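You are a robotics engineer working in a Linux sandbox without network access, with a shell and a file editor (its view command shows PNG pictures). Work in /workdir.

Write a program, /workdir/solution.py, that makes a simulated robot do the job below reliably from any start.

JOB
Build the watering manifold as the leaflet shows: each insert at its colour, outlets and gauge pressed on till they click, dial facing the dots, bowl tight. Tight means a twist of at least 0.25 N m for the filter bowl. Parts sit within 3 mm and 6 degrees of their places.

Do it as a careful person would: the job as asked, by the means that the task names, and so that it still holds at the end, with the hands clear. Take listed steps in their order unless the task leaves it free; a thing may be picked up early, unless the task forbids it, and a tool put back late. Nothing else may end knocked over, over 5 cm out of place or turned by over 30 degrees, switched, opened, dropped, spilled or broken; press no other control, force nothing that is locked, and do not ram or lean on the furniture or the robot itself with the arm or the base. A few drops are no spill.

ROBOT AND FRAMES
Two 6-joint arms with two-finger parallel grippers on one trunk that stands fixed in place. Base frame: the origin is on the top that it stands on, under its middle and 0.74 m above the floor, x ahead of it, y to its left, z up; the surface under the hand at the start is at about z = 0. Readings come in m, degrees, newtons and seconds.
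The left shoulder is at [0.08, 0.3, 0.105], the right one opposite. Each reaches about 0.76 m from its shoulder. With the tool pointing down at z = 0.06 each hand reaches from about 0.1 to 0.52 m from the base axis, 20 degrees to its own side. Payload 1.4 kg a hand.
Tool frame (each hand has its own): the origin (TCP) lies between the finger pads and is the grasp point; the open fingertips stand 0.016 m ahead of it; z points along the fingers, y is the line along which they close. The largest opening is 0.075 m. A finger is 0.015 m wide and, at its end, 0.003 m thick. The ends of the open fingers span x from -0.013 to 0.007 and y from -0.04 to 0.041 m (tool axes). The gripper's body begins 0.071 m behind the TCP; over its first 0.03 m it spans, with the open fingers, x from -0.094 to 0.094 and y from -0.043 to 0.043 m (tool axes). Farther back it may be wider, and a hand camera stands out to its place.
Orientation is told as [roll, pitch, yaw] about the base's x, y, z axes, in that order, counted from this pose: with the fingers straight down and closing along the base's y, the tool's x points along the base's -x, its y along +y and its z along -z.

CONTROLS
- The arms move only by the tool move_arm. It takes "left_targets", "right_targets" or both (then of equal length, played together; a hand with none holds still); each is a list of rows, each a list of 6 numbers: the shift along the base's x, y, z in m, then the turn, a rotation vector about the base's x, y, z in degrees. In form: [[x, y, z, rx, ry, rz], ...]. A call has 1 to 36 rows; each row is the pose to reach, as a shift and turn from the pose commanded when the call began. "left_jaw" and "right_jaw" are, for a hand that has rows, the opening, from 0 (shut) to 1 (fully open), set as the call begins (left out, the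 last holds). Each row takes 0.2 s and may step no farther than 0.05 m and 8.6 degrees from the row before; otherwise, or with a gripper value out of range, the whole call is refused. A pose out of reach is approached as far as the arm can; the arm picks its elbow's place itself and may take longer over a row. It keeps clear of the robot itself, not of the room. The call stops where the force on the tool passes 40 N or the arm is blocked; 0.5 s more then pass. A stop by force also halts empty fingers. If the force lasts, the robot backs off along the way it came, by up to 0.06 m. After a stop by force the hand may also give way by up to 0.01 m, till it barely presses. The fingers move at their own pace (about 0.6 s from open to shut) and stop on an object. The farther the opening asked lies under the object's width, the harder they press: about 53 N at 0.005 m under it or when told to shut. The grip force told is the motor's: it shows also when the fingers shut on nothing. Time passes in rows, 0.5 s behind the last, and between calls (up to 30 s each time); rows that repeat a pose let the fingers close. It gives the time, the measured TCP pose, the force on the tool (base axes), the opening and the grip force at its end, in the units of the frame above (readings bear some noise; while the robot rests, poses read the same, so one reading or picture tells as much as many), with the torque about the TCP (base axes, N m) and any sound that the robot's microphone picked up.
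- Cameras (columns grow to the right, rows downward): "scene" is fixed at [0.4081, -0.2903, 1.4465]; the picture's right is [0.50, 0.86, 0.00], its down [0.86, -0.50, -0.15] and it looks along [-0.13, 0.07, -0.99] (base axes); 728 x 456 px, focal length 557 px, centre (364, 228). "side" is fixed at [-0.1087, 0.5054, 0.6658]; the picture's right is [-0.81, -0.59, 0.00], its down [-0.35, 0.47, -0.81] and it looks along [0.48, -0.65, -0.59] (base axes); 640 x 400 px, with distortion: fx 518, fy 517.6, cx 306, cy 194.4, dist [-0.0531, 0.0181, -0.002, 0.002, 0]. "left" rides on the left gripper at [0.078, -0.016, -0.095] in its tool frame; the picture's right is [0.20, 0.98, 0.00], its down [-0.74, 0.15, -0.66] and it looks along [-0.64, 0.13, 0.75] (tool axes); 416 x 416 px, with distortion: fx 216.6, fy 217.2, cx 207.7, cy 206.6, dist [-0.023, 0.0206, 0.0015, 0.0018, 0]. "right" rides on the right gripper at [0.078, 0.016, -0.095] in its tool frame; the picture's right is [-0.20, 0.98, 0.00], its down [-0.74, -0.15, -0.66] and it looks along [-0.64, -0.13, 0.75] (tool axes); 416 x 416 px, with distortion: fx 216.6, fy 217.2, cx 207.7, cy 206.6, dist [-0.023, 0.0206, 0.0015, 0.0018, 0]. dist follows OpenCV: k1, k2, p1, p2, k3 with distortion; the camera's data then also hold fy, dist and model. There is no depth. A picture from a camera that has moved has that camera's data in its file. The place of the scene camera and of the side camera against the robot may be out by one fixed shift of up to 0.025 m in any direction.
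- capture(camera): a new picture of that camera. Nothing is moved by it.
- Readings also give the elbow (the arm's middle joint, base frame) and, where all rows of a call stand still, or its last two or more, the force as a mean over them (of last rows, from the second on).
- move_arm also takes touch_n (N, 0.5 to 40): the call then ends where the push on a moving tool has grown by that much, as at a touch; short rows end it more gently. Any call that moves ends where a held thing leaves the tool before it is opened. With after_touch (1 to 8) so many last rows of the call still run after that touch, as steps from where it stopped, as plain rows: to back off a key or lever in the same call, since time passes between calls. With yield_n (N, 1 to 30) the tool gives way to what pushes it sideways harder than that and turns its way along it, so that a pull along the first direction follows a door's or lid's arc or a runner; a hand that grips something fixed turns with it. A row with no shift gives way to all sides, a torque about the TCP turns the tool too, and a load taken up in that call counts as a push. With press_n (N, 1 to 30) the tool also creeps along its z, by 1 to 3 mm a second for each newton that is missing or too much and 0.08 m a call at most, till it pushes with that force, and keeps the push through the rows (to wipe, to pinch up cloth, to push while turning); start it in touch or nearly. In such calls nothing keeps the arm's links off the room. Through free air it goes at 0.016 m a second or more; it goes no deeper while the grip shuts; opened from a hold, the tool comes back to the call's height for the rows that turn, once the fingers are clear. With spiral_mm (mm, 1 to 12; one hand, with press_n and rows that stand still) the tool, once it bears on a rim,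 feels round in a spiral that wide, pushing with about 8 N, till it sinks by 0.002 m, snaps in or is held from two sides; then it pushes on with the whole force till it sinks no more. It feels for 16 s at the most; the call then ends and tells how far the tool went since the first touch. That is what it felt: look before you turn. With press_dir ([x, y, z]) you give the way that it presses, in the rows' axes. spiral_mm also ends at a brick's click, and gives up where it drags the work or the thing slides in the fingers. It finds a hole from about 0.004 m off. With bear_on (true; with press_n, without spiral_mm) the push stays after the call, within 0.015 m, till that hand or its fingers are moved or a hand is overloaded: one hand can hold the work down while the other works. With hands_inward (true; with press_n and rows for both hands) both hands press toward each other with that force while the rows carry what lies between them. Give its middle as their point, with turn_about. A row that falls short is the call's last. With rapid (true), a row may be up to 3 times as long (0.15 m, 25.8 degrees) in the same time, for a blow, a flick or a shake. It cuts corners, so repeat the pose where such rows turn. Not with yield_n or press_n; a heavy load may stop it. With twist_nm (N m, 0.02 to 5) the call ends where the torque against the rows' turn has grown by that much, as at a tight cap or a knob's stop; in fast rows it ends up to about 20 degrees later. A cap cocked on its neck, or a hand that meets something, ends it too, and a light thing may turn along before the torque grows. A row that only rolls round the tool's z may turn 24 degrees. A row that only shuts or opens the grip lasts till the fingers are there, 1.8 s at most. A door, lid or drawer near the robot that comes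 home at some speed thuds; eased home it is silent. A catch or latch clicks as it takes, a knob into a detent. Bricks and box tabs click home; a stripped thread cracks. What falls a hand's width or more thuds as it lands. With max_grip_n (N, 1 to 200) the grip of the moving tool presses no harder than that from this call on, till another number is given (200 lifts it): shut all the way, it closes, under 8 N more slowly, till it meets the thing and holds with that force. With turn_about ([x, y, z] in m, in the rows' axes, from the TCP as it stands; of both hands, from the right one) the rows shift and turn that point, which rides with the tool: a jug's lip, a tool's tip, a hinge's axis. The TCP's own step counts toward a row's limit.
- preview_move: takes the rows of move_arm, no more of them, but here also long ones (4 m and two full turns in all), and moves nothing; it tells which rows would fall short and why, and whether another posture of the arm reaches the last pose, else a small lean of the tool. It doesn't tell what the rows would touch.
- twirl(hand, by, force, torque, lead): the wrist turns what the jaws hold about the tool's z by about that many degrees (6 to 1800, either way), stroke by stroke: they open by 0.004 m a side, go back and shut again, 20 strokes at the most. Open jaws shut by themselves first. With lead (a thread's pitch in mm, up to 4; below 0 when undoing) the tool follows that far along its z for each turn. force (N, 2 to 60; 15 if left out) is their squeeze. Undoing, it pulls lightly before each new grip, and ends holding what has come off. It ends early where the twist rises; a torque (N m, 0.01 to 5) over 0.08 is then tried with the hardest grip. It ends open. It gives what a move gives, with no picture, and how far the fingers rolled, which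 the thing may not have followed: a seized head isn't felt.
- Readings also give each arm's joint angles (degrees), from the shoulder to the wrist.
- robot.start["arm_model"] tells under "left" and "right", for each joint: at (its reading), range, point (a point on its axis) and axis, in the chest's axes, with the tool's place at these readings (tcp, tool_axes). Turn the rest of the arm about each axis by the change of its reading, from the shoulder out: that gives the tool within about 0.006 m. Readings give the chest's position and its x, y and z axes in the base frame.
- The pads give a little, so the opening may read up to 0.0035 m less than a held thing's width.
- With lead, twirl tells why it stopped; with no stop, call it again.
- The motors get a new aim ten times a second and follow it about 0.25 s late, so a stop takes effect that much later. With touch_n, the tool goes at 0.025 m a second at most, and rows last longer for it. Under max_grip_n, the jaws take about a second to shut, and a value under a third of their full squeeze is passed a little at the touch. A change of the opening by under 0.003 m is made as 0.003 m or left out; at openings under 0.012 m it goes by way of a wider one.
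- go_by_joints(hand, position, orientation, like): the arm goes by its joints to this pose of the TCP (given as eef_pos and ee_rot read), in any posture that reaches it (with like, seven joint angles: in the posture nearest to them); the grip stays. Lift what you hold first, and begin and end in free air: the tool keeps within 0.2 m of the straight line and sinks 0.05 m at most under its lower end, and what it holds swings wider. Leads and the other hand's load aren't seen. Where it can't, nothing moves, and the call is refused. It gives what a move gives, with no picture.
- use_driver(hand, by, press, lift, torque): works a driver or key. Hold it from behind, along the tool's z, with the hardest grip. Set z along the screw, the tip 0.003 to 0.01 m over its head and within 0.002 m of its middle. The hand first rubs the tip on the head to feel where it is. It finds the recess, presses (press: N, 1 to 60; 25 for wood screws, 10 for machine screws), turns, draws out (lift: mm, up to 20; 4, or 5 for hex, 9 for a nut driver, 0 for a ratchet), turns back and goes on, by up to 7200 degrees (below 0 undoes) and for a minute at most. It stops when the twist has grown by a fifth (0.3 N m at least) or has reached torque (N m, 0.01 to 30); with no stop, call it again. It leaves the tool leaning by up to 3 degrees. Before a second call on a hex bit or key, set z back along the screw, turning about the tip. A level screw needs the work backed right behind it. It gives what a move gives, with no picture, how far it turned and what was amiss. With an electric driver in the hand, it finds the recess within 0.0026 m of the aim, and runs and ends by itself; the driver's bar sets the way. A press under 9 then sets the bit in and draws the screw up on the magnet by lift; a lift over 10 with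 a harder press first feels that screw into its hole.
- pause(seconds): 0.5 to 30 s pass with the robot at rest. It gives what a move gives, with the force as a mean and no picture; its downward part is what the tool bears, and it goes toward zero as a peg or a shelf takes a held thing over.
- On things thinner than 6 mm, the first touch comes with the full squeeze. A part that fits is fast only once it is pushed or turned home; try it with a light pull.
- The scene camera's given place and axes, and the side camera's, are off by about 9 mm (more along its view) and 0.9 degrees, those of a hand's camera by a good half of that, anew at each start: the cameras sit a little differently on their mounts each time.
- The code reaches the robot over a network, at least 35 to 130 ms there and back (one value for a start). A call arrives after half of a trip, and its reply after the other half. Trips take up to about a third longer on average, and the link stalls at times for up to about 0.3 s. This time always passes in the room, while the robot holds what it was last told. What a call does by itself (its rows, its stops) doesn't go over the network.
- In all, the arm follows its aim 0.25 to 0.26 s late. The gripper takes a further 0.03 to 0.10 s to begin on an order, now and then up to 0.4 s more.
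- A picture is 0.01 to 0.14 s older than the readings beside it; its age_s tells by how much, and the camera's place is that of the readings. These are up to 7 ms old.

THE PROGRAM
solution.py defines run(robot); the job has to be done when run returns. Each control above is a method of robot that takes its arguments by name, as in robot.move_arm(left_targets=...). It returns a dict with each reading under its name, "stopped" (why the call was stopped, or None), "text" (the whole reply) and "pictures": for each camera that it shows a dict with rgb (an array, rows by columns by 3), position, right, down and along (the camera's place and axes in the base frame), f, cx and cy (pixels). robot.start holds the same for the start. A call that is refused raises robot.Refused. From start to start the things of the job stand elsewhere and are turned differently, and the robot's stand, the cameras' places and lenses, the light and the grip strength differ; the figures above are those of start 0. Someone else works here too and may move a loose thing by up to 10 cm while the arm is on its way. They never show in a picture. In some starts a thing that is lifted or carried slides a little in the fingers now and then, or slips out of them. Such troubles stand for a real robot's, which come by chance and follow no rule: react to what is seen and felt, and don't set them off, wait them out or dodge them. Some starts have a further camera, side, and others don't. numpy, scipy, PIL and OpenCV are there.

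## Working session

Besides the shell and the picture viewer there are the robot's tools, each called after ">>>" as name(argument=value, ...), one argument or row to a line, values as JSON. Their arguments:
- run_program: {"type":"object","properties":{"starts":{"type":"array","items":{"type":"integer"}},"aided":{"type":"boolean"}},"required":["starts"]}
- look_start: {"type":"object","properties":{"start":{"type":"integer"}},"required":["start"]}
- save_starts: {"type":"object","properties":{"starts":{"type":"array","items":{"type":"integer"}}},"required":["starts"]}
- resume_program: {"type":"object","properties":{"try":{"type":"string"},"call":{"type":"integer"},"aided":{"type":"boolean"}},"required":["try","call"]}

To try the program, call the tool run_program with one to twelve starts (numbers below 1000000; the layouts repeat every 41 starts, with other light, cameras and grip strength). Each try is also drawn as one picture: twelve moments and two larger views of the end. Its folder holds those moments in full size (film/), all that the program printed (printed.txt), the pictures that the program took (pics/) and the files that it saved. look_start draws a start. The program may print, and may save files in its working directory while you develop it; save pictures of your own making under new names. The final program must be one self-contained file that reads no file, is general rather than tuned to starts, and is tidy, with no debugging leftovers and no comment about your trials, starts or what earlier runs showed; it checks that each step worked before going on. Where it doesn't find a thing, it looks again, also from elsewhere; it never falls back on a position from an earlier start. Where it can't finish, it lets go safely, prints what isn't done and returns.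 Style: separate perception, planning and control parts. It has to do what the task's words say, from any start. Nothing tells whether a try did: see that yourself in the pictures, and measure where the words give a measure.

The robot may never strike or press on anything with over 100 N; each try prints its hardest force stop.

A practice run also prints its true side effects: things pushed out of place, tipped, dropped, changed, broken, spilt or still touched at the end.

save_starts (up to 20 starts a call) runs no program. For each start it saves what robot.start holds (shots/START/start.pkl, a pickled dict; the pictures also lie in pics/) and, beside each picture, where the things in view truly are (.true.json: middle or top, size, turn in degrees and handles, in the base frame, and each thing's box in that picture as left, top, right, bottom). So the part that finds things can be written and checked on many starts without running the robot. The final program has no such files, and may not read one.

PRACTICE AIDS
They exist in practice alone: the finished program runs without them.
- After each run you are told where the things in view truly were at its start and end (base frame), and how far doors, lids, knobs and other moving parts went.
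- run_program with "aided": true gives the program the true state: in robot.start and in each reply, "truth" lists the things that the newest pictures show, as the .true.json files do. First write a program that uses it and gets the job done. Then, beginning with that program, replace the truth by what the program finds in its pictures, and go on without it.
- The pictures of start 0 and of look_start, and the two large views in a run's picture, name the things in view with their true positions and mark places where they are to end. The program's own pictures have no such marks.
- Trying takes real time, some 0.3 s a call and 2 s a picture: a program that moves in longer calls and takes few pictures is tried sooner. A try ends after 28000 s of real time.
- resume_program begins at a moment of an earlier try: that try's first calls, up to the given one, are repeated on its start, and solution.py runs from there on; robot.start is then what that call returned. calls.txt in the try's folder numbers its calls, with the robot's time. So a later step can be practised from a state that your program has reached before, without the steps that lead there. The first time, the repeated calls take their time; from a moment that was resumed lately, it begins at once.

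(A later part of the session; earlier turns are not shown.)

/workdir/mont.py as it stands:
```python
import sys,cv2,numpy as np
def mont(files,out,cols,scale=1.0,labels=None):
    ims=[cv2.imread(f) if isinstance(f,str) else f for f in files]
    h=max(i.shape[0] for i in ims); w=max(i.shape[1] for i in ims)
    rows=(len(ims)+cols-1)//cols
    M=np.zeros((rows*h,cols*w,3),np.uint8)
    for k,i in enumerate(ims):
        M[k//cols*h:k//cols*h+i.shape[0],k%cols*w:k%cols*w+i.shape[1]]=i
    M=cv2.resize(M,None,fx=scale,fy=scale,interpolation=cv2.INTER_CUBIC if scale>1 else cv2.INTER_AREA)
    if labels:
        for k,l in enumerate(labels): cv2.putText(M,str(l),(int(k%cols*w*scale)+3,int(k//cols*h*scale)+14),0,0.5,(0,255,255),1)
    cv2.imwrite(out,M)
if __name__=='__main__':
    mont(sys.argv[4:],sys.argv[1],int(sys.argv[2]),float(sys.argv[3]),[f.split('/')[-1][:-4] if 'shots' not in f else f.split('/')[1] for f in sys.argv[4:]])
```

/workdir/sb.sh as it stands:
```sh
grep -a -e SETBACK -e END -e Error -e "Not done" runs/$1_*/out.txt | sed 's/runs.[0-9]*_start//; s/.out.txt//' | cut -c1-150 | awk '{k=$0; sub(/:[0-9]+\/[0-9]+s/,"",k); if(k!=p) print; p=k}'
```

>>> run_program(
  starts=[414,416,422,423,424,425,426,427,428,429,430,431],
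  aided=true,
)

```text
start 414: the program ran to its end; ended at 1381 s after 956 calls; force stops 0; side effects: none; picture: runs/040_start414/film.png
truly, at the start (base frame, m): blue flow insert middle [0.573, -0.303, 0.014], turned -55.0 degrees; yellow flow insert middle [0.56, -0.236, 0.014], turned 2.0 degrees; red flow insert middle [0.509, -0.416, 0.014], turned -171.0 degrees; white flow insert middle [0.41, -0.275, 0.014], turned 55.0 degrees; green flow insert middle [0.533, -0.313, 0.014], turned -36.0 degrees; filter screen middle [0.183, 0.0, 0.035], turned -53.0 degrees; seal ring middle [0.449, 0.118, 0.011], turned -86.0 degrees; barbed outlet middle [0.235, -0.485, 0.015], turned 2.0 degrees; barbed outlet middle [0.291, -0.551, 0.015], turned -54.0 degrees; barbed outlet middle [0.366, -0.442, 0.015], turned -132.0 degrees; barbed outlet middle [0.435, -0.559, 0.015], turned -18.0 degrees; barbed outlet middle [0.504, -0.491, 0.015], turned 19.0 degrees; filter bowl middle [0.555, 0.135, 0.025], turned -35.0 degrees; pressure gauge middle [0.472, -0.009, 0.01], turned -104.0 degrees; tool case middle [0.47, 0.32, 0.058], turned 179.0 degrees; ring rest middle [0.449, 0.118, 0.006], turned -86.0 degrees
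truly, at the end (base frame, m): blue flow insert middle [0.342, -0.175, 0.058], turned -26.0 degrees; yellow flow insert middle [0.342, -0.225, 0.058], turned 15.0 degrees; red flow insert middle [0.342, -0.275, 0.058], turned -159.0 degrees; white flow insert middle [0.342, -0.325, 0.058], turned 51.0 degrees; green flow insert middle [0.342, -0.375, 0.058], turned -75.0 degrees; filter screen middle [0.342, -0.055, 0.077], turned -76.0 degrees; seal ring middle [0.342, -0.054, 0.045], turned -164.0 degrees; barbed outlet middle [0.342, -0.275, 0.069], turned -105.0 degrees; barbed outlet middle [0.342, -0.325, 0.069], turned -91.0 degrees; barbed outlet middle [0.342, -0.375, 0.069], turned -133.0 degrees; barbed outlet middle [0.342, -0.175, 0.069], turned 150.0 degrees; barbed outlet middle [0.342, -0.225, 0.069], turned -91.0 degrees; filter bowl middle [0.342, -0.055, 0.087], turned -62.0 degrees; pressure gauge middle [0.342, -0.12, 0.079], turned -90.0 degrees; tool case middle [0.47, 0.32, 0.058], turned 179.0 degrees; insert strip middle [0.44, -0.34, 0.009], turned -90.0 degrees

start 416: the program ran to its end; ended at 1341 s after 1004 calls; force stops 0; side effects: none; picture: runs/040_start416/film.png
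truly, at the start (base frame, m): blue flow insert middle [0.494, -0.388, 0.014], turned -174.0 degrees; yellow flow insert middle [0.414, -0.187, 0.014], turned 156.0 degrees; red flow insert middle [0.533, -0.407, 0.014], turned -24.0 degrees; white flow insert middle [0.394, -0.33, 0.014], turned 91.0 degrees; green flow insert middle [0.545, -0.217, 0.014], turned 119.0 degrees; filter screen middle [0.402, -0.029, 0.035], turned 60.0 degrees; seal ring middle [0.233, 0.092, 0.011], turned -109.0 degrees; barbed outlet middle [0.234, -0.41, 0.015], turned 156.0 degrees; barbed outlet middle [0.169, -0.58, 0.015], turned -31.0 degrees; barbed outlet middle [0.324, -0.51, 0.027], turned -113.0 degrees; barbed outlet middle [0.421, -0.506, 0.015], turned -163.0 degrees; barbed outlet middle [0.625, -0.488, 0.015], turned 115.0 degrees; filter bowl middle [0.468, 0.148, 0.025], turned -152.0 degrees; pressure gauge middle [0.549, -0.149, 0.01], turned 174.0 degrees; tool case middle [0.47, 0.32, 0.058], turned 179.0 degrees; insert strip middle [0.44, -0.34, 0.009], turned -90.0 degrees
truly, at the end (base frame, m): blue flow insert middle [0.342, -0.175, 0.058], turned -138.0 degrees; yellow flow insert middle [0.342, -0.225, 0.058], turned 164.0 degrees; red flow insert middle [0.342, -0.275, 0.058], turned -10.0 degrees; white flow insert middle [0.342, -0.325, 0.058], turned 102.0 degrees; green flow insert middle [0.342, -0.375, 0.058], turned 95.0 degrees; filter screen middle [0.342, -0.055, 0.077], turned 67.0 degrees; seal ring middle [0.341, -0.055, 0.045], turned -109.0 degrees; barbed outlet middle [0.342, -0.275, 0.069], turned -135.0 degrees; barbed outlet middle [0.342, -0.225, 0.069], turned -74.0 degrees; barbed outlet middle [0.342, -0.175, 0.069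], turned -27.0 degrees; barbed outlet middle [0.342, -0.325, 0.069], turned -99.0 degrees; barbed outlet middle [0.342, -0.375, 0.069], turned -111.0 degrees; filter bowl middle [0.342, -0.055, 0.087], turned -49.0 degrees; pressure gauge middle [0.342, -0.12, 0.079], turned -91.0 degrees; tool case middle [0.47, 0.32, 0.058], turned 179.0 degrees; ring rest middle [0.233, 0.092, 0.006], turned -109.0 degrees

start 422: the program ran to its end; ended at 1349 s after 972 calls; force stops 0; side effects: none; picture: runs/040_start422/film.png
truly, at the start (base frame, m): blue flow insert middle [0.487, -0.541, 0.014], turned -97.0 degrees; yellow flow insert middle [0.507, -0.284, 0.014], turned 174.0 degrees; red flow insert middle [0.401, -0.515, 0.008], turned 94.0 degrees; white flow insert middle [0.533, -0.359, 0.014], turned 41.0 degrees; green flow insert middle [0.471, -0.301, 0.014], turned 73.0 degrees; filter screen middle [0.539, -0.428, 0.035], turned 136.0 degrees; seal ring middle [0.378, -0.009, 0.011], turned -98.0 degrees; barbed outlet middle [0.195, -0.554, 0.015], turned -150.0 degrees; barbed outlet middle [0.267, -0.593, 0.015], turned -59.0 degrees; barbed outlet middle [0.351, -0.554, 0.015], turned 156.0 degrees; barbed outlet middle [0.534, -0.638, 0.015], turned -103.0 degrees; barbed outlet middle [0.604, -0.512, 0.015], turned 6.0 degrees; filter bowl middle [0.489, -0.003, 0.025], turned 3.0 degrees; pressure gauge middle [0.475, -0.088, 0.01], turned 63.0 degrees; tool case middle [0.47, 0.22, 0.058], turned 179.0 degrees; insert strip middle [0.44, -0.44, 0.009], turned -90.0 degrees
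truly, at the end (base frame, m): blue flow insert middle [0.342, -0.275, 0.058], turned -62.0 degrees; yellow flow insert middle [0.342, -0.325, 0.058], turned 170.0 degrees; red flow insert middle [0.342, -0.375, 0.058], turned 15.0 degrees; white flow insert middle [0.342, -0.425, 0.058], turned 19.0 degrees; green flow insert middle [0.342, -0.475, 0.058], turned 50.0 degrees; filter screen middle [0.342, -0.155, 0.077], turned 177.0 degrees; seal ring middle [0.342, -0.155, 0.045], turned -149.0 degrees; barbed outlet middle [0.342, -0.475, 0.069], turned -135.0 degrees; barbed outlet middle [0.342, -0.275, 0.069], turned 135.0 degrees; barbed outlet middle [0.342, -0.425, 0.069], turned -161.0 degrees; barbed outlet middle [0.342, -0.325, 0.069], turned -105.0 degrees; barbed outlet middle [0.342, -0.375, 0.069], turned -151.0 degrees; filter bowl middle [0.342, -0.155, 0.087], turned -154.0 degrees; pressure gauge middle [0.342, -0.22, 0.079], turned -91.0 degrees; tool case middle [0.47, 0.22, 0.058], turned 179.0 degrees; insert strip middle [0.44, -0.44, 0.009], turned -90.0 degrees

start 423: the program ran to its end; ended at 1435 s after 966 calls; force stops 0; side effects: none; picture: runs/040_start423/film.png
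truly, at the start (base frame, m): blue flow insert middle [0.402, -0.372, 0.008], turned -170.0 degrees; yellow flow insert middle [0.398, -0.139, 0.008], turned -175.0 degrees; red flow insert middle [0.44, -0.424, 0.02], turned -90.0 degrees; white flow insert middle [0.503, -0.258, 0.014], turned 0.0 degrees; green flow insert middle [0.44, -0.298, 0.02], turned -90.0 degrees; filter screen middle [0.526, -0.298, 0.035], turned 23.0 degrees; seal ring middle [0.243, 0.075, 0.011], turned -106.0 degrees; barbed outlet middle [0.16, -0.382, 0.015], turned -139.0 degrees; barbed outlet middle [0.245, -0.507, 0.015], turned -45.0 degrees; barbed outlet middle [0.326, -0.453, 0.015], turned -153.0 degrees; barbed outlet middle [0.533, -0.571, 0.015], turned -76.0 degrees; barbed outlet middle [0.373, -0.53, 0.015], turned -36.0 degrees; filter bowl middle [0.5, 0.029, 0.025], turned 129.0 degrees; pressure gauge middle [0.397, -0.186, 0.019], turned -148.0 degrees; tool case middle [0.47, 0.32, 0.058], turned 179.0 degrees; coiled garden hose middle [0.46, -0.72, 0.032], turned -90.0 degrees
truly, at the end (base frame, m): blue flow insert middle [0.342, -0.175, 0.058], turned 35.0 degrees; yellow flow insert middle [0.342, -0.225, 0.058], turned 107.0 degrees; red flow insert middle [0.342, -0.275, 0.058], turned -80.0 degrees; white flow insert middle [0.342, -0.325, 0.058], turned -100.0 degrees; green flow insert middle [0.342, -0.375, 0.058], turned -158.0 degrees; filter screen middle [0.342, -0.055, 0.077], turned 64.0 degrees; seal ring middle [0.342, -0.054, 0.045], turned -116.0 degrees; barbed outlet middle [0.342, -0.375, 0.069], turned -127.0 degrees; barbed outlet middle [0.342, -0.275, 0.069], turned -110.0 degrees; barbed outlet middle [0.342, -0.225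, 0.069], turned -103.0 degrees; barbed outlet middle [0.342, -0.175, 0.069], turned 150.0 degrees; barbed outlet middle [0.342, -0.325, 0.069], turned -11.0 degrees; filter bowl middle [0.342, -0.055, 0.087], turned 156.0 degrees; pressure gauge middle [0.342, -0.12, 0.079], turned -91.0 degrees; tool case middle [0.47, 0.32, 0.058], turned 179.0 degrees; ring rest middle [0.242, 0.075, 0.006], turned -106.0 degrees

start 424: the program ran to its end; ended at 1946 s after 1223 calls; force stops 0; side effects: none; picture: runs/040_start424/film.png
truly, at the start (base frame, m): blue flow insert middle [0.382, 0.254, 0.014], turned -143.0 degrees; yellow flow insert middle [0.297, 0.153, 0.014], turned 105.0 degrees; red flow insert middle [0.579, 0.054, 0.014], turned 66.0 degrees; white flow insert middle [0.458, 0.156, 0.02], turned 1.0 degrees; green flow insert middle [0.416, 0.155, 0.02], turned 1.0 degrees; filter screen middle [0.123, -0.144, 0.035], turned -142.0 degrees; seal ring middle [0.011, 0.122, 0.011], turned 3.0 degrees; barbed outlet middle [0.611, -0.058, 0.015], turned 154.0 degrees; barbed outlet middle [0.726, 0.007, 0.015], turned -100.0 degrees; barbed outlet middle [0.488, -0.036, 0.016], turned -109.0 degrees; barbed outlet middle [0.644, 0.088, 0.015], turned -14.0 degrees; barbed outlet middle [0.627, 0.173, 0.015], turned 130.0 degrees; filter bowl middle [0.144, 0.186, 0.025], turned 33.0 degrees; pressure gauge middle [0.285, 0.214, 0.01], turned -77.0 degrees; leaflet middle [0.401, 0.409, 0.133], turned -1.0 degrees; insert strip middle [0.458, 0.156, 0.009], turned 1.0 degrees
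truly, at the end (base frame, m): blue flow insert middle [0.275, 0.042, 0.058], turned -180.0 degrees; yellow flow insert middle [0.325, 0.042, 0.058], turned 101.0 degrees; red flow insert middle [0.375, 0.042, 0.058], turned 72.0 degrees; white flow insert middle [0.425, 0.042, 0.058], turned 15.0 degrees; green flow insert middle [0.475, 0.042, 0.058], turned 16.0 degrees; filter screen middle [0.155, 0.042, 0.077], turned -88.0 degrees; seal ring middle [0.155, 0.042, 0.045], turned 98.0 degrees; barbed outlet middle [0.375, 0.042, 0.069], turned -81.0 degrees; barbed outlet middle [0.475, 0.042, 0.069], turned -117.0 degrees; barbed outlet middle [0.325, 0.042, 0.069], turned 78.0 degrees; barbed outlet middle [0.275, 0.042, 0.069], turned 75.0 degrees; barbed outlet middle [0.425, 0.042, 0.069], turned -87.0 degrees; filter bowl middle [0.155, 0.042, 0.087], turned 177.0 degrees; pressure gauge middle [0.22, 0.042, 0.079], turned 1.0 degrees; leaflet middle [0.401, 0.409, 0.133], turned -1.0 degrees; ring rest middle [0.01, 0.122, 0.006], turned 3.0 degrees

start 425: the program ran to its end; ended at 1234 s after 923 calls; force stops 0; side effects: none; picture: runs/040_start425/film.png
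truly, at the start (base frame, m): blue flow insert middle [0.44, -0.482, 0.02], turned -90.0 degrees; yellow flow insert middle [0.497, -0.31, 0.014], turned 102.0 degrees; red flow insert middle [0.333, -0.592, 0.014], turned -20.0 degrees; white flow insert middle [0.517, -0.368, 0.014], turned 113.0 degrees; green flow insert middle [0.543, -0.433, 0.014], turned 153.0 degrees; filter screen middle [0.533, -0.226, 0.035], turned -121.0 degrees; seal ring middle [0.237, -0.06, 0.011], turned -121.0 degrees; barbed outlet middle [0.204, -0.464, 0.015], turned 9.0 degrees; barbed outlet middle [0.234, -0.676, 0.015], turned -21.0 degrees; barbed outlet middle [0.423, -0.608, 0.027], turned -62.0 degrees; barbed outlet middle [0.581, -0.592, 0.015], turned -160.0 degrees; barbed outlet middle [0.553, -0.51, 0.015], turned 140.0 degrees; filter bowl middle [0.455, -0.007, 0.025], turned -17.0 degrees; pressure gauge middle [0.467, -0.134, 0.01], turned 122.0 degrees; tool case middle [0.47, 0.22, 0.058], turned 179.0 degrees; insert strip middle [0.44, -0.44, 0.009], turned -90.0 degrees
truly, at the end (base frame, m): blue flow insert middle [0.342, -0.275, 0.058], turned -55.0 degrees; yellow flow insert middle [0.342, -0.325, 0.058], turned 104.0 degrees; red flow insert middle [0.342, -0.375, 0.058], turned 12.0 degrees; white flow insert middle [0.342, -0.425, 0.058], turned 95.0 degrees; green flow insert middle [0.342, -0.475, 0.058], turned 128.0 degrees; filter screen middle [0.342, -0.155, 0.077], turned -106.0 degrees; seal ring middle [0.343, -0.155, 0.045], turned -152.0 degrees; barbed outlet middle [0.342, -0.325, 0.069], turned -105.0 degrees; barbed outlet middle [0.342, -0.375, 0.069], turned -151.0 degrees; barbed outlet middle [0.342, -0.275, 0.069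], turned -28.0 degrees; barbed outlet middle [0.342, -0.475, 0.069], turned -138.0 degrees; barbed outlet middle [0.342, -0.425, 0.069], turned -161.0 degrees; filter bowl middle [0.342, -0.155, 0.087], turned -141.0 degrees; pressure gauge middle [0.342, -0.22, 0.079], turned -91.0 degrees; tool case middle [0.47, 0.22, 0.058], turned 179.0 degrees; insert strip middle [0.44, -0.441, 0.009], turned -90.0 degrees

start 426: the program ran to its end; ended at 1336 s after 979 calls; force stops 0; side effects: none; picture: runs/040_start426/film.png
truly, at the start (base frame, m): blue flow insert middle [0.409, -0.468, 0.008], turned 177.0 degrees; yellow flow insert middle [0.4, -0.373, 0.014], turned -129.0 degrees; red flow insert middle [0.445, -0.517, 0.02], turned -95.0 degrees; white flow insert middle [0.569, -0.327, 0.014], turned -42.0 degrees; green flow insert middle [0.456, -0.392, 0.02], turned -95.0 degrees; filter screen middle [0.396, -0.066, 0.035], turned 143.0 degrees; seal ring middle [0.371, 0.029, 0.011], turned -74.0 degrees; barbed outlet middle [0.286, -0.57, 0.027], turned -78.0 degrees; barbed outlet middle [0.314, -0.73, 0.015], turned 172.0 degrees; barbed outlet middle [0.263, -0.514, 0.027], turned -108.0 degrees; barbed outlet middle [0.405, -0.661, 0.015], turned -37.0 degrees; barbed outlet middle [0.613, -0.532, 0.015], turned 150.0 degrees; filter bowl middle [0.526, -0.121, 0.025], turned 75.0 degrees; pressure gauge middle [0.533, -0.251, 0.01], turned -45.0 degrees; tool case middle [0.47, 0.22, 0.058], turned 179.0 degrees; insert strip middle [0.453, -0.433, 0.009], turned -95.0 degrees
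truly, at the end (base frame, m): blue flow insert middle [0.342, -0.275, 0.058], turned 138.0 degrees; yellow flow insert middle [0.342, -0.325, 0.058], turned -127.0 degrees; red flow insert middle [0.342, -0.375, 0.058], turned -86.0 degrees; white flow insert middle [0.342, -0.425, 0.058], turned -64.0 degrees; green flow insert middle [0.342, -0.475, 0.058], turned -113.0 degrees; filter screen middle [0.342, -0.155, 0.077], turned 134.0 degrees; seal ring middle [0.343, -0.155, 0.045], turned -161.0 degrees; barbed outlet middle [0.342, -0.275, 0.069], turned -27.0 degrees; barbed outlet middle [0.342, -0.425, 0.069], turned -138.0 degrees; barbed outlet middle [0.342, -0.325, 0.069], turned -136.0 degrees; barbed outlet middle [0.342, -0.375, 0.069], turned -150.0 degrees; barbed outlet middle [0.342, -0.475, 0.069], turned -123.0 degrees; filter bowl middle [0.342, -0.155, 0.087], turned -2.0 degrees; pressure gauge middle [0.342, -0.22, 0.079], turned -89.0 degrees; tool case middle [0.47, 0.22, 0.058], turned 179.0 degrees; insert strip middle [0.453, -0.433, 0.009], turned -95.0 degrees

start 427: the program ran to its end; ended at 1396 s after 983 calls; force stops 0; side effects: none; picture: runs/040_start427/film.png
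truly, at the start (base frame, m): blue flow insert middle [0.402, -0.495, 0.014], turned -141.0 degrees; yellow flow insert middle [0.407, -0.35, 0.014], turned -70.0 degrees; red flow insert middle [0.539, -0.523, 0.014], turned -62.0 degrees; white flow insert middle [0.555, -0.452, 0.014], turned -50.0 degrees; green flow insert middle [0.409, -0.296, 0.014], turned 84.0 degrees; filter screen middle [0.541, -0.295, 0.035], turned 25.0 degrees; seal ring middle [0.286, -0.011, 0.011], turned -66.0 degrees; barbed outlet middle [0.12, -0.466, 0.015], turned 159.0 degrees; barbed outlet middle [0.274, -0.584, 0.015], turned 174.0 degrees; barbed outlet middle [0.223, -0.514, 0.015], turned 10.0 degrees; barbed outlet middle [0.486, -0.641, 0.015], turned 8.0 degrees; barbed outlet middle [0.415, -0.63, 0.015], turned 82.0 degrees; filter bowl middle [0.447, -0.041, 0.025], turned 99.0 degrees; pressure gauge middle [0.538, -0.187, 0.01], turned 122.0 degrees; tool case middle [0.47, 0.22, 0.058], turned 179.0 degrees; insert strip middle [0.44, -0.44, 0.009], turned -90.0 degrees
truly, at the end (base frame, m): blue flow insert middle [0.342, -0.275, 0.058], turned -118.0 degrees; yellow flow insert middle [0.342, -0.325, 0.058], turned -70.0 degrees; red flow insert middle [0.342, -0.375, 0.058], turned -56.0 degrees; white flow insert middle [0.342, -0.425, 0.058], turned -49.0 degrees; green flow insert middle [0.342, -0.475, 0.058], turned 51.0 degrees; filter screen middle [0.342, -0.155, 0.077], turned 46.0 degrees; seal ring middle [0.342, -0.155, 0.045], turned -79.0 degrees; barbed outlet middle [0.342, -0.475, 0.069], turned -150.0 degrees; barbed outlet middle [0.342, -0.375, 0.069], turned -145.0 degrees; barbed outlet middle [0.342, -0.325, 0.069], turned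 -121.0 degrees; barbed outlet middle [0.342, -0.275, 0.069], turned 135.0 degrees; barbed outlet middle [0.342, -0.425, 0.069], turned -160.0 degrees; filter bowl middle [0.342, -0.155, 0.087], turned 175.0 degrees; pressure gauge middle [0.342, -0.22, 0.079], turned -91.0 degrees; tool case middle [0.47, 0.22, 0.058], turned 179.0 degrees; insert strip middle [0.44, -0.44, 0.009], turned -90.0 degrees

start 428: the program ran to its end; ended at 1169 s after 854 calls; force stops 0; side effects: none; picture: runs/040_start428/film.png
truly, at the start (base frame, m): blue flow insert middle [0.473, -0.488, 0.014], turned -93.0 degrees; yellow flow insert middle [0.452, -0.338, 0.014], turned 66.0 degrees; red flow insert middle [0.515, -0.441, 0.014], turned -56.0 degrees; white flow insert middle [0.454, -0.377, 0.014], turned 119.0 degrees; green flow insert middle [0.497, -0.38, 0.014], turned -9.0 degrees; filter screen middle [0.429, -0.297, 0.035], turned -172.0 degrees; seal ring middle [0.143, -0.093, 0.011], turned -107.0 degrees; barbed outlet middle [0.215, -0.606, 0.015], turned 159.0 degrees; barbed outlet middle [0.207, -0.681, 0.015], turned 141.0 degrees; barbed outlet middle [0.307, -0.552, 0.015], turned -81.0 degrees; barbed outlet middle [0.526, -0.564, 0.015], turned -63.0 degrees; barbed outlet middle [0.323, -0.64, 0.027], turned -125.0 degrees; filter bowl middle [0.505, 0.021, 0.025], turned 82.0 degrees; pressure gauge middle [0.484, -0.199, 0.01], turned -136.0 degrees; tool case middle [0.42, 0.22, 0.058], turned 179.0 degrees; insert strip middle [0.39, -0.44, 0.009], turned -90.0 degrees
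truly, at the end (base frame, m): blue flow insert middle [0.292, -0.275, 0.058], turned 20.0 degrees; red flow insert middle [0.292, -0.375, 0.058], turned -63.0 degrees; white flow insert middle [0.292, -0.425, 0.058], turned 103.0 degrees; green flow insert middle [0.292, -0.475, 0.058], turned 29.0 degrees; filter screen middle [0.292, -0.155, 0.077], turned -135.0 degrees; seal ring middle [0.292, -0.155, 0.045], turned -151.0 degrees; barbed outlet middle [0.292, -0.375, 0.069], turned -121.0 degrees; barbed outlet middle [0.292, -0.475, 0.069], turned -125.0 degrees; barbed outlet middle [0.292, -0.425, 0.069], turned -161.0 degrees; barbed outlet middle [0.292, -0.325, 0.069], turned -92.0 degrees; barbed outlet middle [0.292, -0.275, 0.069], turned -61.0 degrees; filter bowl middle [0.292, -0.155, 0.087], turned 152.0 degrees; pressure gauge middle [0.292, -0.22, 0.079], turned -90.0 degrees; tool case middle [0.42, 0.22, 0.058], turned 179.0 degrees; insert strip middle [0.39, -0.44, 0.009], turned -90.0 degrees; ring rest middle [0.143, -0.093, 0.006], turned -107.0 degrees

start 429: the program ran to its end; ended at 1296 s after 890 calls; force stops 0; side effects: none; picture: runs/040_start429/film.png
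truly, at the start (base frame, m): blue flow insert middle [0.525, -0.445, 0.014], turned 25.0 degrees; yellow flow insert middle [0.44, -0.356, 0.02], turned -90.0 degrees; red flow insert middle [0.393, -0.501, 0.014], turned -3.0 degrees; white flow insert middle [0.417, -0.289, 0.014], turned 129.0 degrees; green flow insert middle [0.397, -0.382, 0.014], turned 54.0 degrees; filter screen middle [0.122, -0.193, 0.035], turned 44.0 degrees; seal ring middle [0.357, -0.023, 0.011], turned -105.0 degrees; barbed outlet middle [0.203, -0.579, 0.015], turned 55.0 degrees; barbed outlet middle [0.38, -0.643, 0.015], turned -129.0 degrees; barbed outlet middle [0.359, -0.556, 0.015], turned -124.0 degrees; barbed outlet middle [0.47, -0.584, 0.015], turned -6.0 degrees; barbed outlet middle [0.674, -0.53, 0.015], turned 156.0 degrees; filter bowl middle [0.45, -0.029, 0.025], turned -169.0 degrees; pressure gauge middle [0.515, -0.27, 0.01], turned -26.0 degrees; tool case middle [0.47, 0.22, 0.058], turned 179.0 degrees; insert strip middle [0.44, -0.44, 0.009], turned -90.0 degrees
truly, at the end (base frame, m): blue flow insert middle [0.342, -0.275, 0.058], turned 34.0 degrees; yellow flow insert middle [0.342, -0.325, 0.058], turned -90.0 degrees; red flow insert middle [0.342, -0.375, 0.058], turned 7.0 degrees; white flow insert middle [0.342, -0.425, 0.058], turned 105.0 degrees; green flow insert middle [0.342, -0.475, 0.058], turned 22.0 degrees; filter screen middle [0.342, -0.155, 0.077], turned -178.0 degrees; seal ring middle [0.342, -0.155, 0.045], turned -135.0 degrees; barbed outlet middle [0.342, -0.275, 0.069], turned 134.0 degrees; barbed outlet middle [0.342, -0.375, 0.069], turned -150.0 degrees; barbed outlet middle [0.342, -0.475, 0.069], turned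 -135.0 degrees; barbed outlet middle [0.342, -0.425, 0.069], turned -150.0 degrees; barbed outlet middle [0.342, -0.325, 0.069], turned -130.0 degrees; filter bowl middle [0.342, -0.155, 0.087], turned -74.0 degrees; pressure gauge middle [0.342, -0.22, 0.079], turned -90.0 degrees; tool case middle [0.47, 0.22, 0.058], turned 179.0 degrees; insert strip middle [0.44, -0.441, 0.009], turned -90.0 degrees

start 430: the program ran to its end; ended at 1385 s after 1006 calls; force stops 0; side effects: none; picture: runs/040_start430/film.png
truly, at the start (base frame, m): blue flow insert middle [0.535, -0.413, 0.014], turned 28.0 degrees; yellow flow insert middle [0.451, -0.288, 0.014], turned 151.0 degrees; red flow insert middle [0.44, -0.524, 0.02], turned -90.0 degrees; white flow insert middle [0.495, -0.461, 0.014], turned -42.0 degrees; green flow insert middle [0.393, -0.411, 0.014], turned -3.0 degrees; filter screen middle [0.53, -0.332, 0.035], turned 179.0 degrees; seal ring middle [0.312, -0.023, 0.011], turned -101.0 degrees; barbed outlet middle [0.141, -0.549, 0.015], turned 35.0 degrees; barbed outlet middle [0.187, -0.734, 0.015], turned -45.0 degrees; barbed outlet middle [0.303, -0.581, 0.015], turned 150.0 degrees; barbed outlet middle [0.373, -0.605, 0.015], turned 88.0 degrees; barbed outlet middle [0.521, -0.57, 0.015], turned -26.0 degrees; filter bowl middle [0.45, 0.022, 0.025], turned -106.0 degrees; pressure gauge middle [0.41, -0.151, 0.034], turned -130.0 degrees; tool case middle [0.47, 0.22, 0.058], turned 179.0 degrees; insert strip middle [0.44, -0.44, 0.009], turned -90.0 degrees
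truly, at the end (base frame, m): blue flow insert middle [0.342, -0.275, 0.058], turned 47.0 degrees; yellow flow insert middle [0.342, -0.325, 0.058], turned 132.0 degrees; red flow insert middle [0.342, -0.375, 0.058], turned -73.0 degrees; white flow insert middle [0.342, -0.425, 0.058], turned 25.0 degrees; green flow insert middle [0.342, -0.475, 0.058], turned -40.0 degrees; filter screen middle [0.342, -0.155, 0.077], turned -138.0 degrees; seal ring middle [0.341, -0.155, 0.045], turned -116.0 degrees; barbed outlet middle [0.342, -0.325, 0.069], turned -119.0 degrees; barbed outlet middle [0.342, -0.275, 0.069], turned 134.0 degrees; barbed outlet middle [0.342, -0.425, 0.069], turned -159.0 degrees; barbed outlet middle [0.342, -0.475, 0.069], turned -145.0 degrees; barbed outlet middle [0.342, -0.375, 0.069], turned -149.0 degrees; filter bowl middle [0.342, -0.155, 0.087], turned -73.0 degrees; pressure gauge middle [0.342, -0.22, 0.079], turned -91.0 degrees; tool case middle [0.47, 0.22, 0.058], turned 179.0 degrees; insert strip middle [0.44, -0.44, 0.009], turned -90.0 degrees

start 431: the program ran to its end; ended at 1831 s after 1321 calls; force stops 0; side effects: none; picture: runs/040_start431/film.png
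truly, at the start (base frame, m): blue flow insert middle [0.514, -0.389, 0.014], turned -145.0 degrees; yellow flow insert middle [0.404, -0.277, 0.008], turned -172.0 degrees; red flow insert middle [0.44, -0.424, 0.02], turned -90.0 degrees; white flow insert middle [0.44, -0.34, 0.02], turned -90.0 degrees; green flow insert middle [0.44, -0.298, 0.02], turned -90.0 degrees; filter screen middle [0.512, -0.275, 0.035], turned -126.0 degrees; seal ring middle [0.256, 0.057, 0.011], turned -81.0 degrees; barbed outlet middle [0.161, -0.503, 0.015], turned -153.0 degrees; barbed outlet middle [0.369, -0.531, 0.027], turned -90.0 degrees; barbed outlet middle [0.284, -0.442, 0.015], turned -148.0 degrees; barbed outlet middle [0.609, -0.524, 0.015], turned -133.0 degrees; barbed outlet middle [0.472, -0.552, 0.015], turned -145.0 degrees; filter bowl middle [0.426, 0.131, 0.025], turned 174.0 degrees; pressure gauge middle [0.393, -0.032, 0.034], turned -133.0 degrees; tool case middle [0.47, 0.32, 0.058], turned 179.0 degrees; ring rest middle [0.256, 0.057, 0.006], turned -81.0 degrees
truly, at the end (base frame, m): blue flow insert middle [0.342, -0.175, 0.058], turned -125.0 degrees; yellow flow insert middle [0.342, -0.225, 0.058], turned -19.0 degrees; red flow insert middle [0.342, -0.275, 0.058], turned -62.0 degrees; white flow insert middle [0.342, -0.325, 0.058], turned -105.0 degrees; green flow insert middle [0.342, -0.375, 0.058], turned -58.0 degrees; filter screen middle [0.342, -0.055, 0.077], turned -84.0 degrees; seal ring middle [0.342, -0.055, 0.045], turned -90.0 degrees; barbed outlet middle [0.342, -0.225, 0.069], turned -80.0 degrees; barbed outlet middle [0.342, -0.175, 0.069], turned -17.0 degrees; barbed outlet middle [0.342, -0.375, 0.069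], turned -136.0 degrees; barbed outlet middle [0.342, -0.325, 0.069], turned -75.0 degrees; barbed outlet middle [0.342, -0.275, 0.069], turned -110.0 degrees; filter bowl middle [0.342, -0.055, 0.087], turned -63.0 degrees; pressure gauge middle [0.342, -0.12, 0.079], turned -89.0 degrees; tool case middle [0.47, 0.32, 0.058], turned 179.0 degrees; insert strip middle [0.44, -0.34, 0.009], turned -91.0 degrees
```

```bash
cd /workdir; sh sb.sh 040; ls runs/039_start414 | head; head -c 1500 runs/039_start414/calls.txt; ls runs/039_start414/pics | head -5; ls runs/039_start414/pics | wc -l; cat runs/039_start414/printed.txt | cut -c1-200 | head -30
```

```text
414:END 956 1380.8 146.072939924
416:889/1206s SETBACK it doesn't go in 
416:END 1004 1340.9 129.177651778
422:END 972 1349.0 122.15166094
423:END 966 1434.5 187.289114439
424:1146/1837s SETBACK the fingers are held up 
424:END 1223 1945.8 208.666521392
425:126/173s SETBACK it doesn't go in 
425:END 923 1234.5 123.027847229
426:214/296s SETBACK it doesn't go in 
426:END 979 1336.0 137.530227888
427:281/406s SETBACK it isn't where it was seen 
427:946/1355s SETBACK it doesn't go in 
427:END 983 1396.3 147.064762899
428:END 854 1169.2 130.473693134
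429:777/1129s SETBACK the right arm was stopped in row 4 (right hand): the held thing left the tool; the commanded pose is now the measured one 
429:END 890 1295.9 160.794458709
430:673/956s SETBACK it doesn't go in 
430:END 1006 1385.4 131.528694091
431:887/1316s SETBACK it isn't where it was seen 
431:930/1373s SETBACK it doesn't go in 
431:END 1321 1830.8 237.329316222
calls.txt
film
film.png
pics
printed.txt
solution.py
1 0.2 s capture
2 5.1 s move_arm
3 9.0 s move_arm
4 10.1 s pause
5 10.2 s capture
6 15.0 s move_arm
7 16.1 s pause
8 16.3 s capture
9 19.4 s move_arm
10 20.5 s pause
11 20.6 s capture
12 23.4 s move_arm
13 24.5 s pause
14 24.6 s capture
15 28.1 s move_arm
16 29.2 s pause
17 29.3 s capture
18 35.8 s move_arm
19 36.9 s pause
20 37.0 s capture
21 39.7 s move_arm
22 40.8 s pause
23 41.0 s capture
24 43.7 s move_arm
25 44.8 s pause
26 44.9 s capture
27 48.9 s move_arm
28 50.0 s pause
29 50.1 s capture
30 53.6 s move_arm
31 55.0 s move_arm
32 55.1 s capture
33 61.5 s move_arm
34 62.9 s move_arm
35 63.0 s capture
36 69.7 s move_arm
37 70.8 s pause
38 72.0 s pause
39 72.1 s capture
40 78.4 s move_arm
41 79.5 s pause
42 80.6 s pause
43 80.7 s capture
44 83.8 s move_arm
45 88.4 s move_arm
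46 89.5 s pause
47 90.7 s pause
48 90.8 s capture
49 92.1 s move_arm
50 93.1 s move_arm
51 94.2 s move_arm
52 95.6 s move_arm
53 96.7 s pause
54 96.8 s capture
55 102.5 s move_arm
56 103.7 s pause
57 104.8 s pause
58 104.9 s capture
59 105.8 s move_arm
60 106.9 s pause
61 107.0 s capture
62 107.8 s move_arm
63 108.7 s move_arm
64 109.5 s move_arm
65 110.3 s move_arm
66 111.4 s pause
67 111.5 s capture
68 112.7 s move_arm
69 113.7 s move_arm
70 114.7 s move_arm
71 115.9 s move_arm
72 117.1 s move_arm
73 118.3 s move_arm
74 119.6 s move_arm
75 120.8 s move_arm
76 122.0 s move_arm
77 123.2 s pause
78 123.3 s capture
79 124.7 s move_arm
80 126.2 s move_arm
81 127.2 s pause
82 127.4 s capture
83 133.4 s mo000_left.json
000_left.png
000_right.json
000_right.png
000_scene.json
210
outlet at the green dot: the hand can't get at it
outlet at the green dot: the hand can't get at it
outlet at the green dot: the hand can't get at it
outlet at the green dot: the hand can't get at it
outlet at the green dot: the hand can't get at it
outlet at the green dot: the hand can't get at it
outlet at the green dot: the hand can't get at it
outlet at the green dot: the hand can't get at it
Not done: outlet at the green dot, seal ring, filter screen, filter bowl, gauge
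```

```bash
cd /workdir && grep -n "^class World" -A175 src/c_perception.py
```

```text
972:class World:
973-    """What is known to be on the bench. A part that is in a hand is not in it."""
974-
975-    def __init__(self, board):
976-        self.things = [Thing("board", board)]
977-        self.overviews = []
978-        self.phantoms = []          # what an overview seemed to show, but close pictures didn't
979-
980-    @property
981-    def board(self):
982-        return self.things[0].pose
983-
984-    def loose(self, kind):
985-        return [thing for thing in self.things if thing.kind == kind and not thing.mounted]
986-
987-    def mounted(self):
988-        """The points of each mounted part, in the board's frame."""
989-        return [place(inverse(self.board), thing.points) for thing in self.things if thing.mounted]
990-
991-    def solids(self, without=None):
992-        return [solid for thing in self.things if thing is not without for solid in thing.solids]
993-
994-    def unblocked(self, view, part):
995-        """The view with those parts hidden that stand between the eye and this one."""
996-        sights = np.linspace(part.points[::8], view.eye, 40).reshape(-1, 3)
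997-        for thing in self.things:
998-            beside = thing.kind in PARTS and length((thing.middle - part.middle)[:2]) > 20
999-            if beside and Room(thing.solids).gaps(sights).min() < 0:
1000-                view = view.without(thing.points)
1001-        return view
1002-
1003-    def forget(self, thing):
1004-        self.things = [other for other in self.things if other is not thing]
1005-
1006-    def doubt(self, thing):
1007-        """Forgets a thing that close pictures didn't show, and keeps the overview from finding it again."""
1008-        self.forget(thing)
1009-        if thing.grain > SHARP:
1010-            self.phantoms.append(thing)
1011-
1012-    def move(self, pose):
1013-        for thing in self.things + self.overviews:
1014-            thing.pose = pose @ thing.pose
1015-
1016-    def survey(self, view):
1017-        """Takes in a picture of the whole bench."""
1018-        explain(view, self.things[0], 1)
1019-        for kind in LARGE:
1020-            thing = find_large(view, kind, self.board)
1021-            if thing is not None:
1022-                self.things = [other for other in self.things if other.kind != kind] + [thing]
1023-                explain(view, thing, 8)
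1024-        for thing in self.phantoms:
1025-            explain(view, thing, 3)
1026-        self.observe(view, place(self.board, (50, 50, 0)), 620, close=False)
1027-        for kind in TELLTALES:
1028-            for surplus in self.loose(kind)[:-max(self.missing(kind), 1)]:
1029-                self.forget(surplus)
1030-        self.overviews = [*self.overviews[-3:], view]
1031-
1032-    def seen_bare(self, points):
1033-        """Whether the latest overview that shows the bench around each point has nothing unknown there."""
1034-        bare = np.zeros(len(points), bool)
1035-        for view in self.overviews:
1036-            shown, cluttered = (sample(cv2.blur(mask.astype(np.float32), (25, 25)), view.project(points), 0)
1037-                                for mask in (view.open, ~view.bare() * view.fresh))
1038-            bare = (bare | (shown > 0.95)) & (cluttered < 0.05)
1039-        return bare
1040-
1041-    def missing(self, kind):
1042-        """How many things of a kind are loose, here or in a hand."""
1043-        return PARTS.get(kind, 1) - sum(thing.mounted and thing.kind == kind for thing in self.things)
1044-
1045-    def observe(self, view, centre, reach, close=True):
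1046-        """Takes in what a picture shows within reach of the centre."""
1047-        area, margin = (centre[:2] - reach, centre[:2] + reach), 5 if close else 2
1048-        hide_surroundings(view, self.board)
1049-        for thing in self.things:
1050-            if thing.mounted or thing.kind not in TELLTALES:
1051-                explain(view, thing, margin)
1052-        self.things = [thing for thing in self.things if not self.has_gone(view, thing)]
1053-        for thing in self.things:
1054-            if close and view.sees(thing.points).mean() < 0.5 and length(thing.middle - centre) > 30:
1055-                explain(view, thing, margin)
1056-        for kinds in (("strip", "holder"), (*PARTS, "rest")):
1057-            for thing in find_things(view, {kind: self.missing(kind) for kind in kinds}, self.things, area, close):
1058-                self.merge(thing)
1059-            for thing in self.things:
1060-                if thing.kind in kinds:
1061-                    explain(view, thing, margin)
1062-
1063-    def has_gone(self, view, thing):
1064-        """Whether the picture plainly shows that a loose thing is not where it was."""
1065-        if thing.mounted or thing.kind not in TELLTALES or not view.sees(thing.middle)[0]:
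1066-            return False
1067-        pixel = length(thing.middle - view.eye) / view.focal[0]
1068-        sight = np.linspace(thing.middle, view.eye, 60)[1:]
1069-        if pixel > 1.5 * thing.grain + 1 or Room(self.solids(thing)).gaps(sight).min() < 5:
1070-            return False
1071-        _, pose = match(view, thing.shape, [thing.pose], 4 + 4 * max(pixel, thing.grain), max(pixel, 1))[0]
1072-        return agreement(view, thing.shape, thing.pose)[1] > 0.7 and not is_there(view, Thing(thing.kind, pose, thing.sunk))
1073-
1074-    def merge(self, thing):
1075-        """Adds a sighting, unless a sharper one of the same thing is known."""
1076-        apart = {old: length((old.middle - thing.middle)[:2]) for old in self.loose(thing.kind)}
1077-        if not any(old.grain < 0.6 * thing.grain and way < 5 * thing.grain for old, way in apart.items()):
1078-            same = max(22, np.ptp(thing.shape.points[:, 0]) / 3)
1079-            self.things = [old for old in self.things if apart.get(old, np.inf) > same] + [thing]
```

```bash
cd /workdir && cat d2.py; cat t30.py; ls runs/040_start414/*.pkl | grep state; ls runs/039_start414/pics | tail -24; cat runs/039_start414/pics/$(ls runs/039_start414/pics | grep json | tail -1); ls runs/039_start414/pics | grep scene; tail -50 runs/039_start414/calls.txt | tr '\n' ';'
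```

```text
import pickle,json,time,cv2,numpy as np
from sol import *
from mont import mont
np.set_printoptions(precision=2,suppress=True,linewidth=170)
def gam(im,g=.7): return (255*(np.clip(im,0,255)/255.)**g).astype(np.uint8)
def start(k): return pickle.load(open(f'shots/{k}/start.pkl','rb'))
def truth(k): return json.load(open(f'shots/{k}/pics/000_scene.true.json'))['things']
KIND={'barbed outlet':'outlet','filter screen':'screen','seal ring':'ring','filter bowl':'bowl','pressure gauge':'gauge','insert strip':'strip','tool case':'case','ring rest':'rest','coiled garden hose':'hose',**{c+' flow insert':c for c in COLOURS}}
def overlay(view,items,sc=2,box=None,col=(255,0,255)):
    x0,y0,x1,y1=box or (0,0,*view.size)
    src=gam(view.rgb[...,::-1]*(.75+.25*view.open[...,None]))
    im=cv2.warpAffine(src,np.array([[sc,0,-x0*sc+(sc-1)/2],[0,sc,-y0*sc+(sc-1)/2]],float),(int((x1-x0)*sc),int((y1-y0)*sc)),flags=cv2.INTER_CUBIC)
    for shape,pose in items:
        for p in visible_pieces(shape,pose,view.eye):
            u=(view.project(place(pose,p.points))-[x0,y0]+.5)*sc-.5
            h=cv2.convexHull(np.clip(u,-3000,3000).astype(np.float32))[:,0];h=np.vstack([h,h[:1]])
            run=np.r_[0,np.cumsum(length(np.diff(h,axis=0)))];s=np.arange(0,min(run[-1],8000),5)
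            for a,b in zip(np.interp(s,run,h[:,0]),np.interp(s,run,h[:,1])):
                if 0<=a<im.shape[1]-1 and 0<=b<im.shape[0]-1: im[int(round(b)),int(round(a))]=col
    return im
def crop(view,shape,pose,px=240,items=(),minr=14):
    u=view.project(place(pose,shape.points));c=(u.min(0)+u.max(0))/2;r=max((u.max(0)-u.min(0)).max()*.75,minr)
    im=overlay(view,[(shape,pose),*items],px/(2*r),(c[0]-r,c[1]-r,c[0]+r,c[1]+r));return cv2.resize(im,(px,px))
def caps(run,cam=None):
    L=pickle.load(open(f'runs/{run}/log.pkl','rb'))
    return [(t[2],r['pictures'][t[1]]) for t,r in L if t[0]=='cap' and cam in(None,t[1])]
def told(r,side):
    P=shift(*np.array(r[side+'_eef_pos'])*1000);P[:3,:3]=Rotation.from_euler('xyz',r[side+'_ee_rot'],degrees=True).as_matrix();return P@DOWN
def resting(kind,x,y,yaw,how,z=0):
    S=SHAPES[kind]
    if how=='up': return flat(x,y,yaw,z)
    r=np.abs(S.points[:,1]).max()
    return flat(x,y,yaw,r)@turn(1,90)@turn(2,how if not isinstance(how,str) else 0)@shift(z=-S.middle[2])
def plot(x,y,t,sc=60,w=300,h=200,line=False,c=None):
    im=np.full((h,w,3),255,np.uint8);x0,x1=np.min(x),np.max(x)+1e-9
    for k in(-1,0,1):cv2.line(im,(0,int(h/2-k*sc)),(w,int(h/2-k*sc)),(180,180,180))
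    for yy,col in zip(np.atleast_2d(y),[(200,0,0),(0,0,220),(0,150,0)]):
        P=np.c_[10+(w-20)*(np.array(x)-x0)/(x1-x0),h/2-sc*np.array(yy)].astype(np.int32)
        for p in P: cv2.circle(im,tuple(map(int,p)),2,col,-1)
        if line: cv2.polylines(im,[P],False,col)
    cv2.putText(im,t+' %.1f..%.1f'%(x0,x1),(3,12),0,.4,(0,0,0));cv2.rectangle(im,(0,0),(w-1,h-1),(0,0,0));return im
def robot_hide(v,S,margin=5):
    for side in('left','right'):
        q=solve_joints(side,told_tool(S,side));hide_arm(v,side,q,margin)
import glob
def rundir(r): return glob.glob('/workdir/runs/%03d_start%s'%(int(str(r).split(':')[0]),(str(r).split(':')+['*'])[1]))[0]
def loadshot(r,k):
    f=glob.glob(rundir(r)+'/p%03d_*.pkl'%int(k))[0];p,pose,things,tr,n=pickle.load(open(f,'rb'));v=View(p,pose);v.name=f.split('/')[-1][:-4];v.n=n;v.truth=tr;return v,things
def drawn(v,things,sc,box=None):
    im=overlay(v,[],sc,box);x0,y0=box[:2] if box else(0,0);o=im.copy()
    for t in things:
        if not v.in_front(t.points).all(): continue
        for p in visible_pieces(t.shape,t.pose,v.eye):
            u=(v.project(place(t.pose,p.points))-[x0,y0]+.5)*sc-.5
            cv2.polylines(o,[(cv2.convexHull(np.clip(u,-3000,3000).astype(np.float32))*16).astype(np.int32)],True,(255,0,255),1,cv2.LINE_AA,4)
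    return cv2.addWeighted(im,.5,o,.5,0)
def zoom(v,things,px=380,kind=None):
    t=things[0] if len(things)==1 else min([t for t in things if t.kind in PARTS and v.in_front(t.middle)[0]],key=lambda t:length(v.project(t.middle)-v.centre+(0,70))+1000*(t.kind not in v.name))
    u=v.project(t.points);c=(u.min(0)+u.max(0))/2;r=max((u.max(0)-u.min(0)).max()*.85,30)
    return cv2.resize(drawn(v,things,px/(2*r),(c[0]-r,c[1]-r,c[0]+r,c[1]+r)),(px,px))
def offline(path):
    import copy
    S=pickle.load(open('/workdir/runs/'+path,'rb'));job=Job.__new__(Job);job.robot=None;job.world=S['world'];job.arms=[]
    for d in S['arms']: a=Arm.__new__(Arm);a.__dict__.update(d);a.robot=None;a.reply={};job.arms.append(a)
    job.load=S['load'] and Load(job.arms[S['load'][0]],*S['load'][1:]);return job
from d2 import *
import sol
sol.trace=lambda*a:None
job=offline('034_start265/state_seal_ring.pkl');w=job.world;seat=leaflet_steps()[3][0]
p=w.loose('screen')[0];print(p.middle,[ (a.side,a.waiting,a.joints) for a in job.arms])
t0=time.time();tr=plan_part(p,seat,job.arms,w);print(tr and (tr.arm.side,tr.cost,tr.chain),time.time()-t0)
for arm in job.arms:
    room=room_for(arm,job.arms,w,p);gs=grasps_for('screen');st=Station(spins('screen',p.pose))
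    tools,joints,cost=posture_costs(arm,st,gs);res=[]
    for g in range(len(gs)):
        for k in np.flatnonzero(np.isfinite(cost[g])):
            h,gaps=clearances(arm,room,joints[g,k],hand_points(arm.side,gs[g].width,gs[g].opening));res.append((gaps.min(),h,gs[g].tilt,cost[g,k],*joints[g,k]))
    res.sort(reverse=True);print(arm.side,len(res))
    for r in res[:6]:print(np.array(r))
    print('views',len(list(itertools.islice(viewpoints(arm,room_for(arm,job.arms,w),p.middle,job.hand(arm),slant=15),3))))
job=offline('034_start260/state_filter_bowl.pkl');v,th=loadshot('34:260',167);w=job.world;w.things=th;seat=leaflet_steps()[5][0]
p=w.loose('gauge')[0];print(p.middle,[ (a.side,a.waiting,a.joints,a.reluctance) for a in job.arms])
tr=plan_part(p,seat,job.arms,w);print(tr and (tr.arm.side,tr.cost,tr.chain))
arm=tr.arm;goal=arm.joints_for(backed(tr.pick,25));print(goal,arm.joints_for(tr.pick));room=job.room(arm);hand=hand_points(arm.side,75,75)
h,g=clearances(arm,room,goal,hand);print(h,np.sort(g)[:4])
for H in(60,95,130,165,215):
    q=raised(arm,goal,hand,H);h,g=clearances(arm,room,q,hand);print(H,q,h,np.sort(g)[:4])
runs/040_start414/state_blue_insert.pkl
runs/040_start414/state_filter_bowl.pkl
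runs/040_start414/state_filter_screen.pkl
runs/040_start414/state_gauge.pkl
runs/040_start414/state_green_insert.pkl
runs/040_start414/state_outlet_blue_dot.pkl
runs/040_start414/state_outlet_green_dot.pkl
runs/040_start414/state_outlet_red_dot.pkl
runs/040_start414/state_outlet_white_dot.pkl
runs/040_start414/state_outlet_yellow_dot.pkl
runs/040_start414/state_prep.pkl
runs/040_start414/state_red_insert.pkl
runs/040_start414/state_seal_ring.pkl
runs/040_start414/state_white_insert.pkl
runs/040_start414/state_yellow_insert.pkl
528_right.json
528_right.png
532_right.json
532_right.png
550_right.json
550_right.png
553_right.json
553_right.png
557_right.json
557_right.png
562_right.json
562_right.png
568_right.json
568_right.png
572_right.json
572_right.png
578_right.json
578_right.png
583_right.json
583_right.png
589_right.json
589_right.png
593_right.json
593_right.png
{"position": [0.4346, -0.419, 0.1478], "right": [0.7715, 0.6355, 0.031], "down": [0.3327, -0.4444, 0.8318], "along": [0.5423, -0.6313, -0.5543], "f": 216.6, "cx": 207.7, "cy": 206.6, "fy": 217.2, "dist": [-0.023, 0.0206, 0.0015, 0.0018, 0], "model": "radial", "age_s": 0.098}000_scene.json
000_scene.png
001_scene.json
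001_scene.png
040_scene.json
040_scene.png
044_scene.json
044_scene.png
495 766.6 s move_arm;496 768.0 s move_arm;497 769.2 s move_arm;498 770.2 s move_arm;499 771.6 s move_arm;500 772.7 s pause;501 772.8 s capture;502 777.1 s move_arm;503 778.2 s pause;504 778.3 s capture;505 791.0 s move_arm;506 792.1 s pause;507 793.2 s pause;508 793.3 s capture;509 802.1 s move_arm;510 816.8 s move_arm;511 817.9 s pause;512 818.0 s capture;513 832.8 s move_arm;514 833.9 s pause;515 848.4 s move_arm;516 849.6 s pause;517 849.7 s capture;518 859.0 s move_arm;519 872.3 s move_arm;520 873.4 s pause;521 873.5 s capture;522 887.1 s move_arm;523 888.2 s pause;524 901.5 s move_arm;525 902.6 s pause;526 902.7 s capture;527 912.5 s move_arm;528 926.2 s move_arm;529 927.3 s pause;530 928.4 s pause;531 928.5 s capture;532 942.4 s move_arm;533 943.5 s pause;534 957.2 s move_arm;535 958.3 s pause;536 958.4 s capture;537 967.7 s move_arm;538 981.0 s move_arm;539 982.1 s pause;540 982.2 s capture;541 994.7 s move_arm;542 995.9 s pause;543 1000.9 s move_arm;544 1002.3 s move_arm;
```

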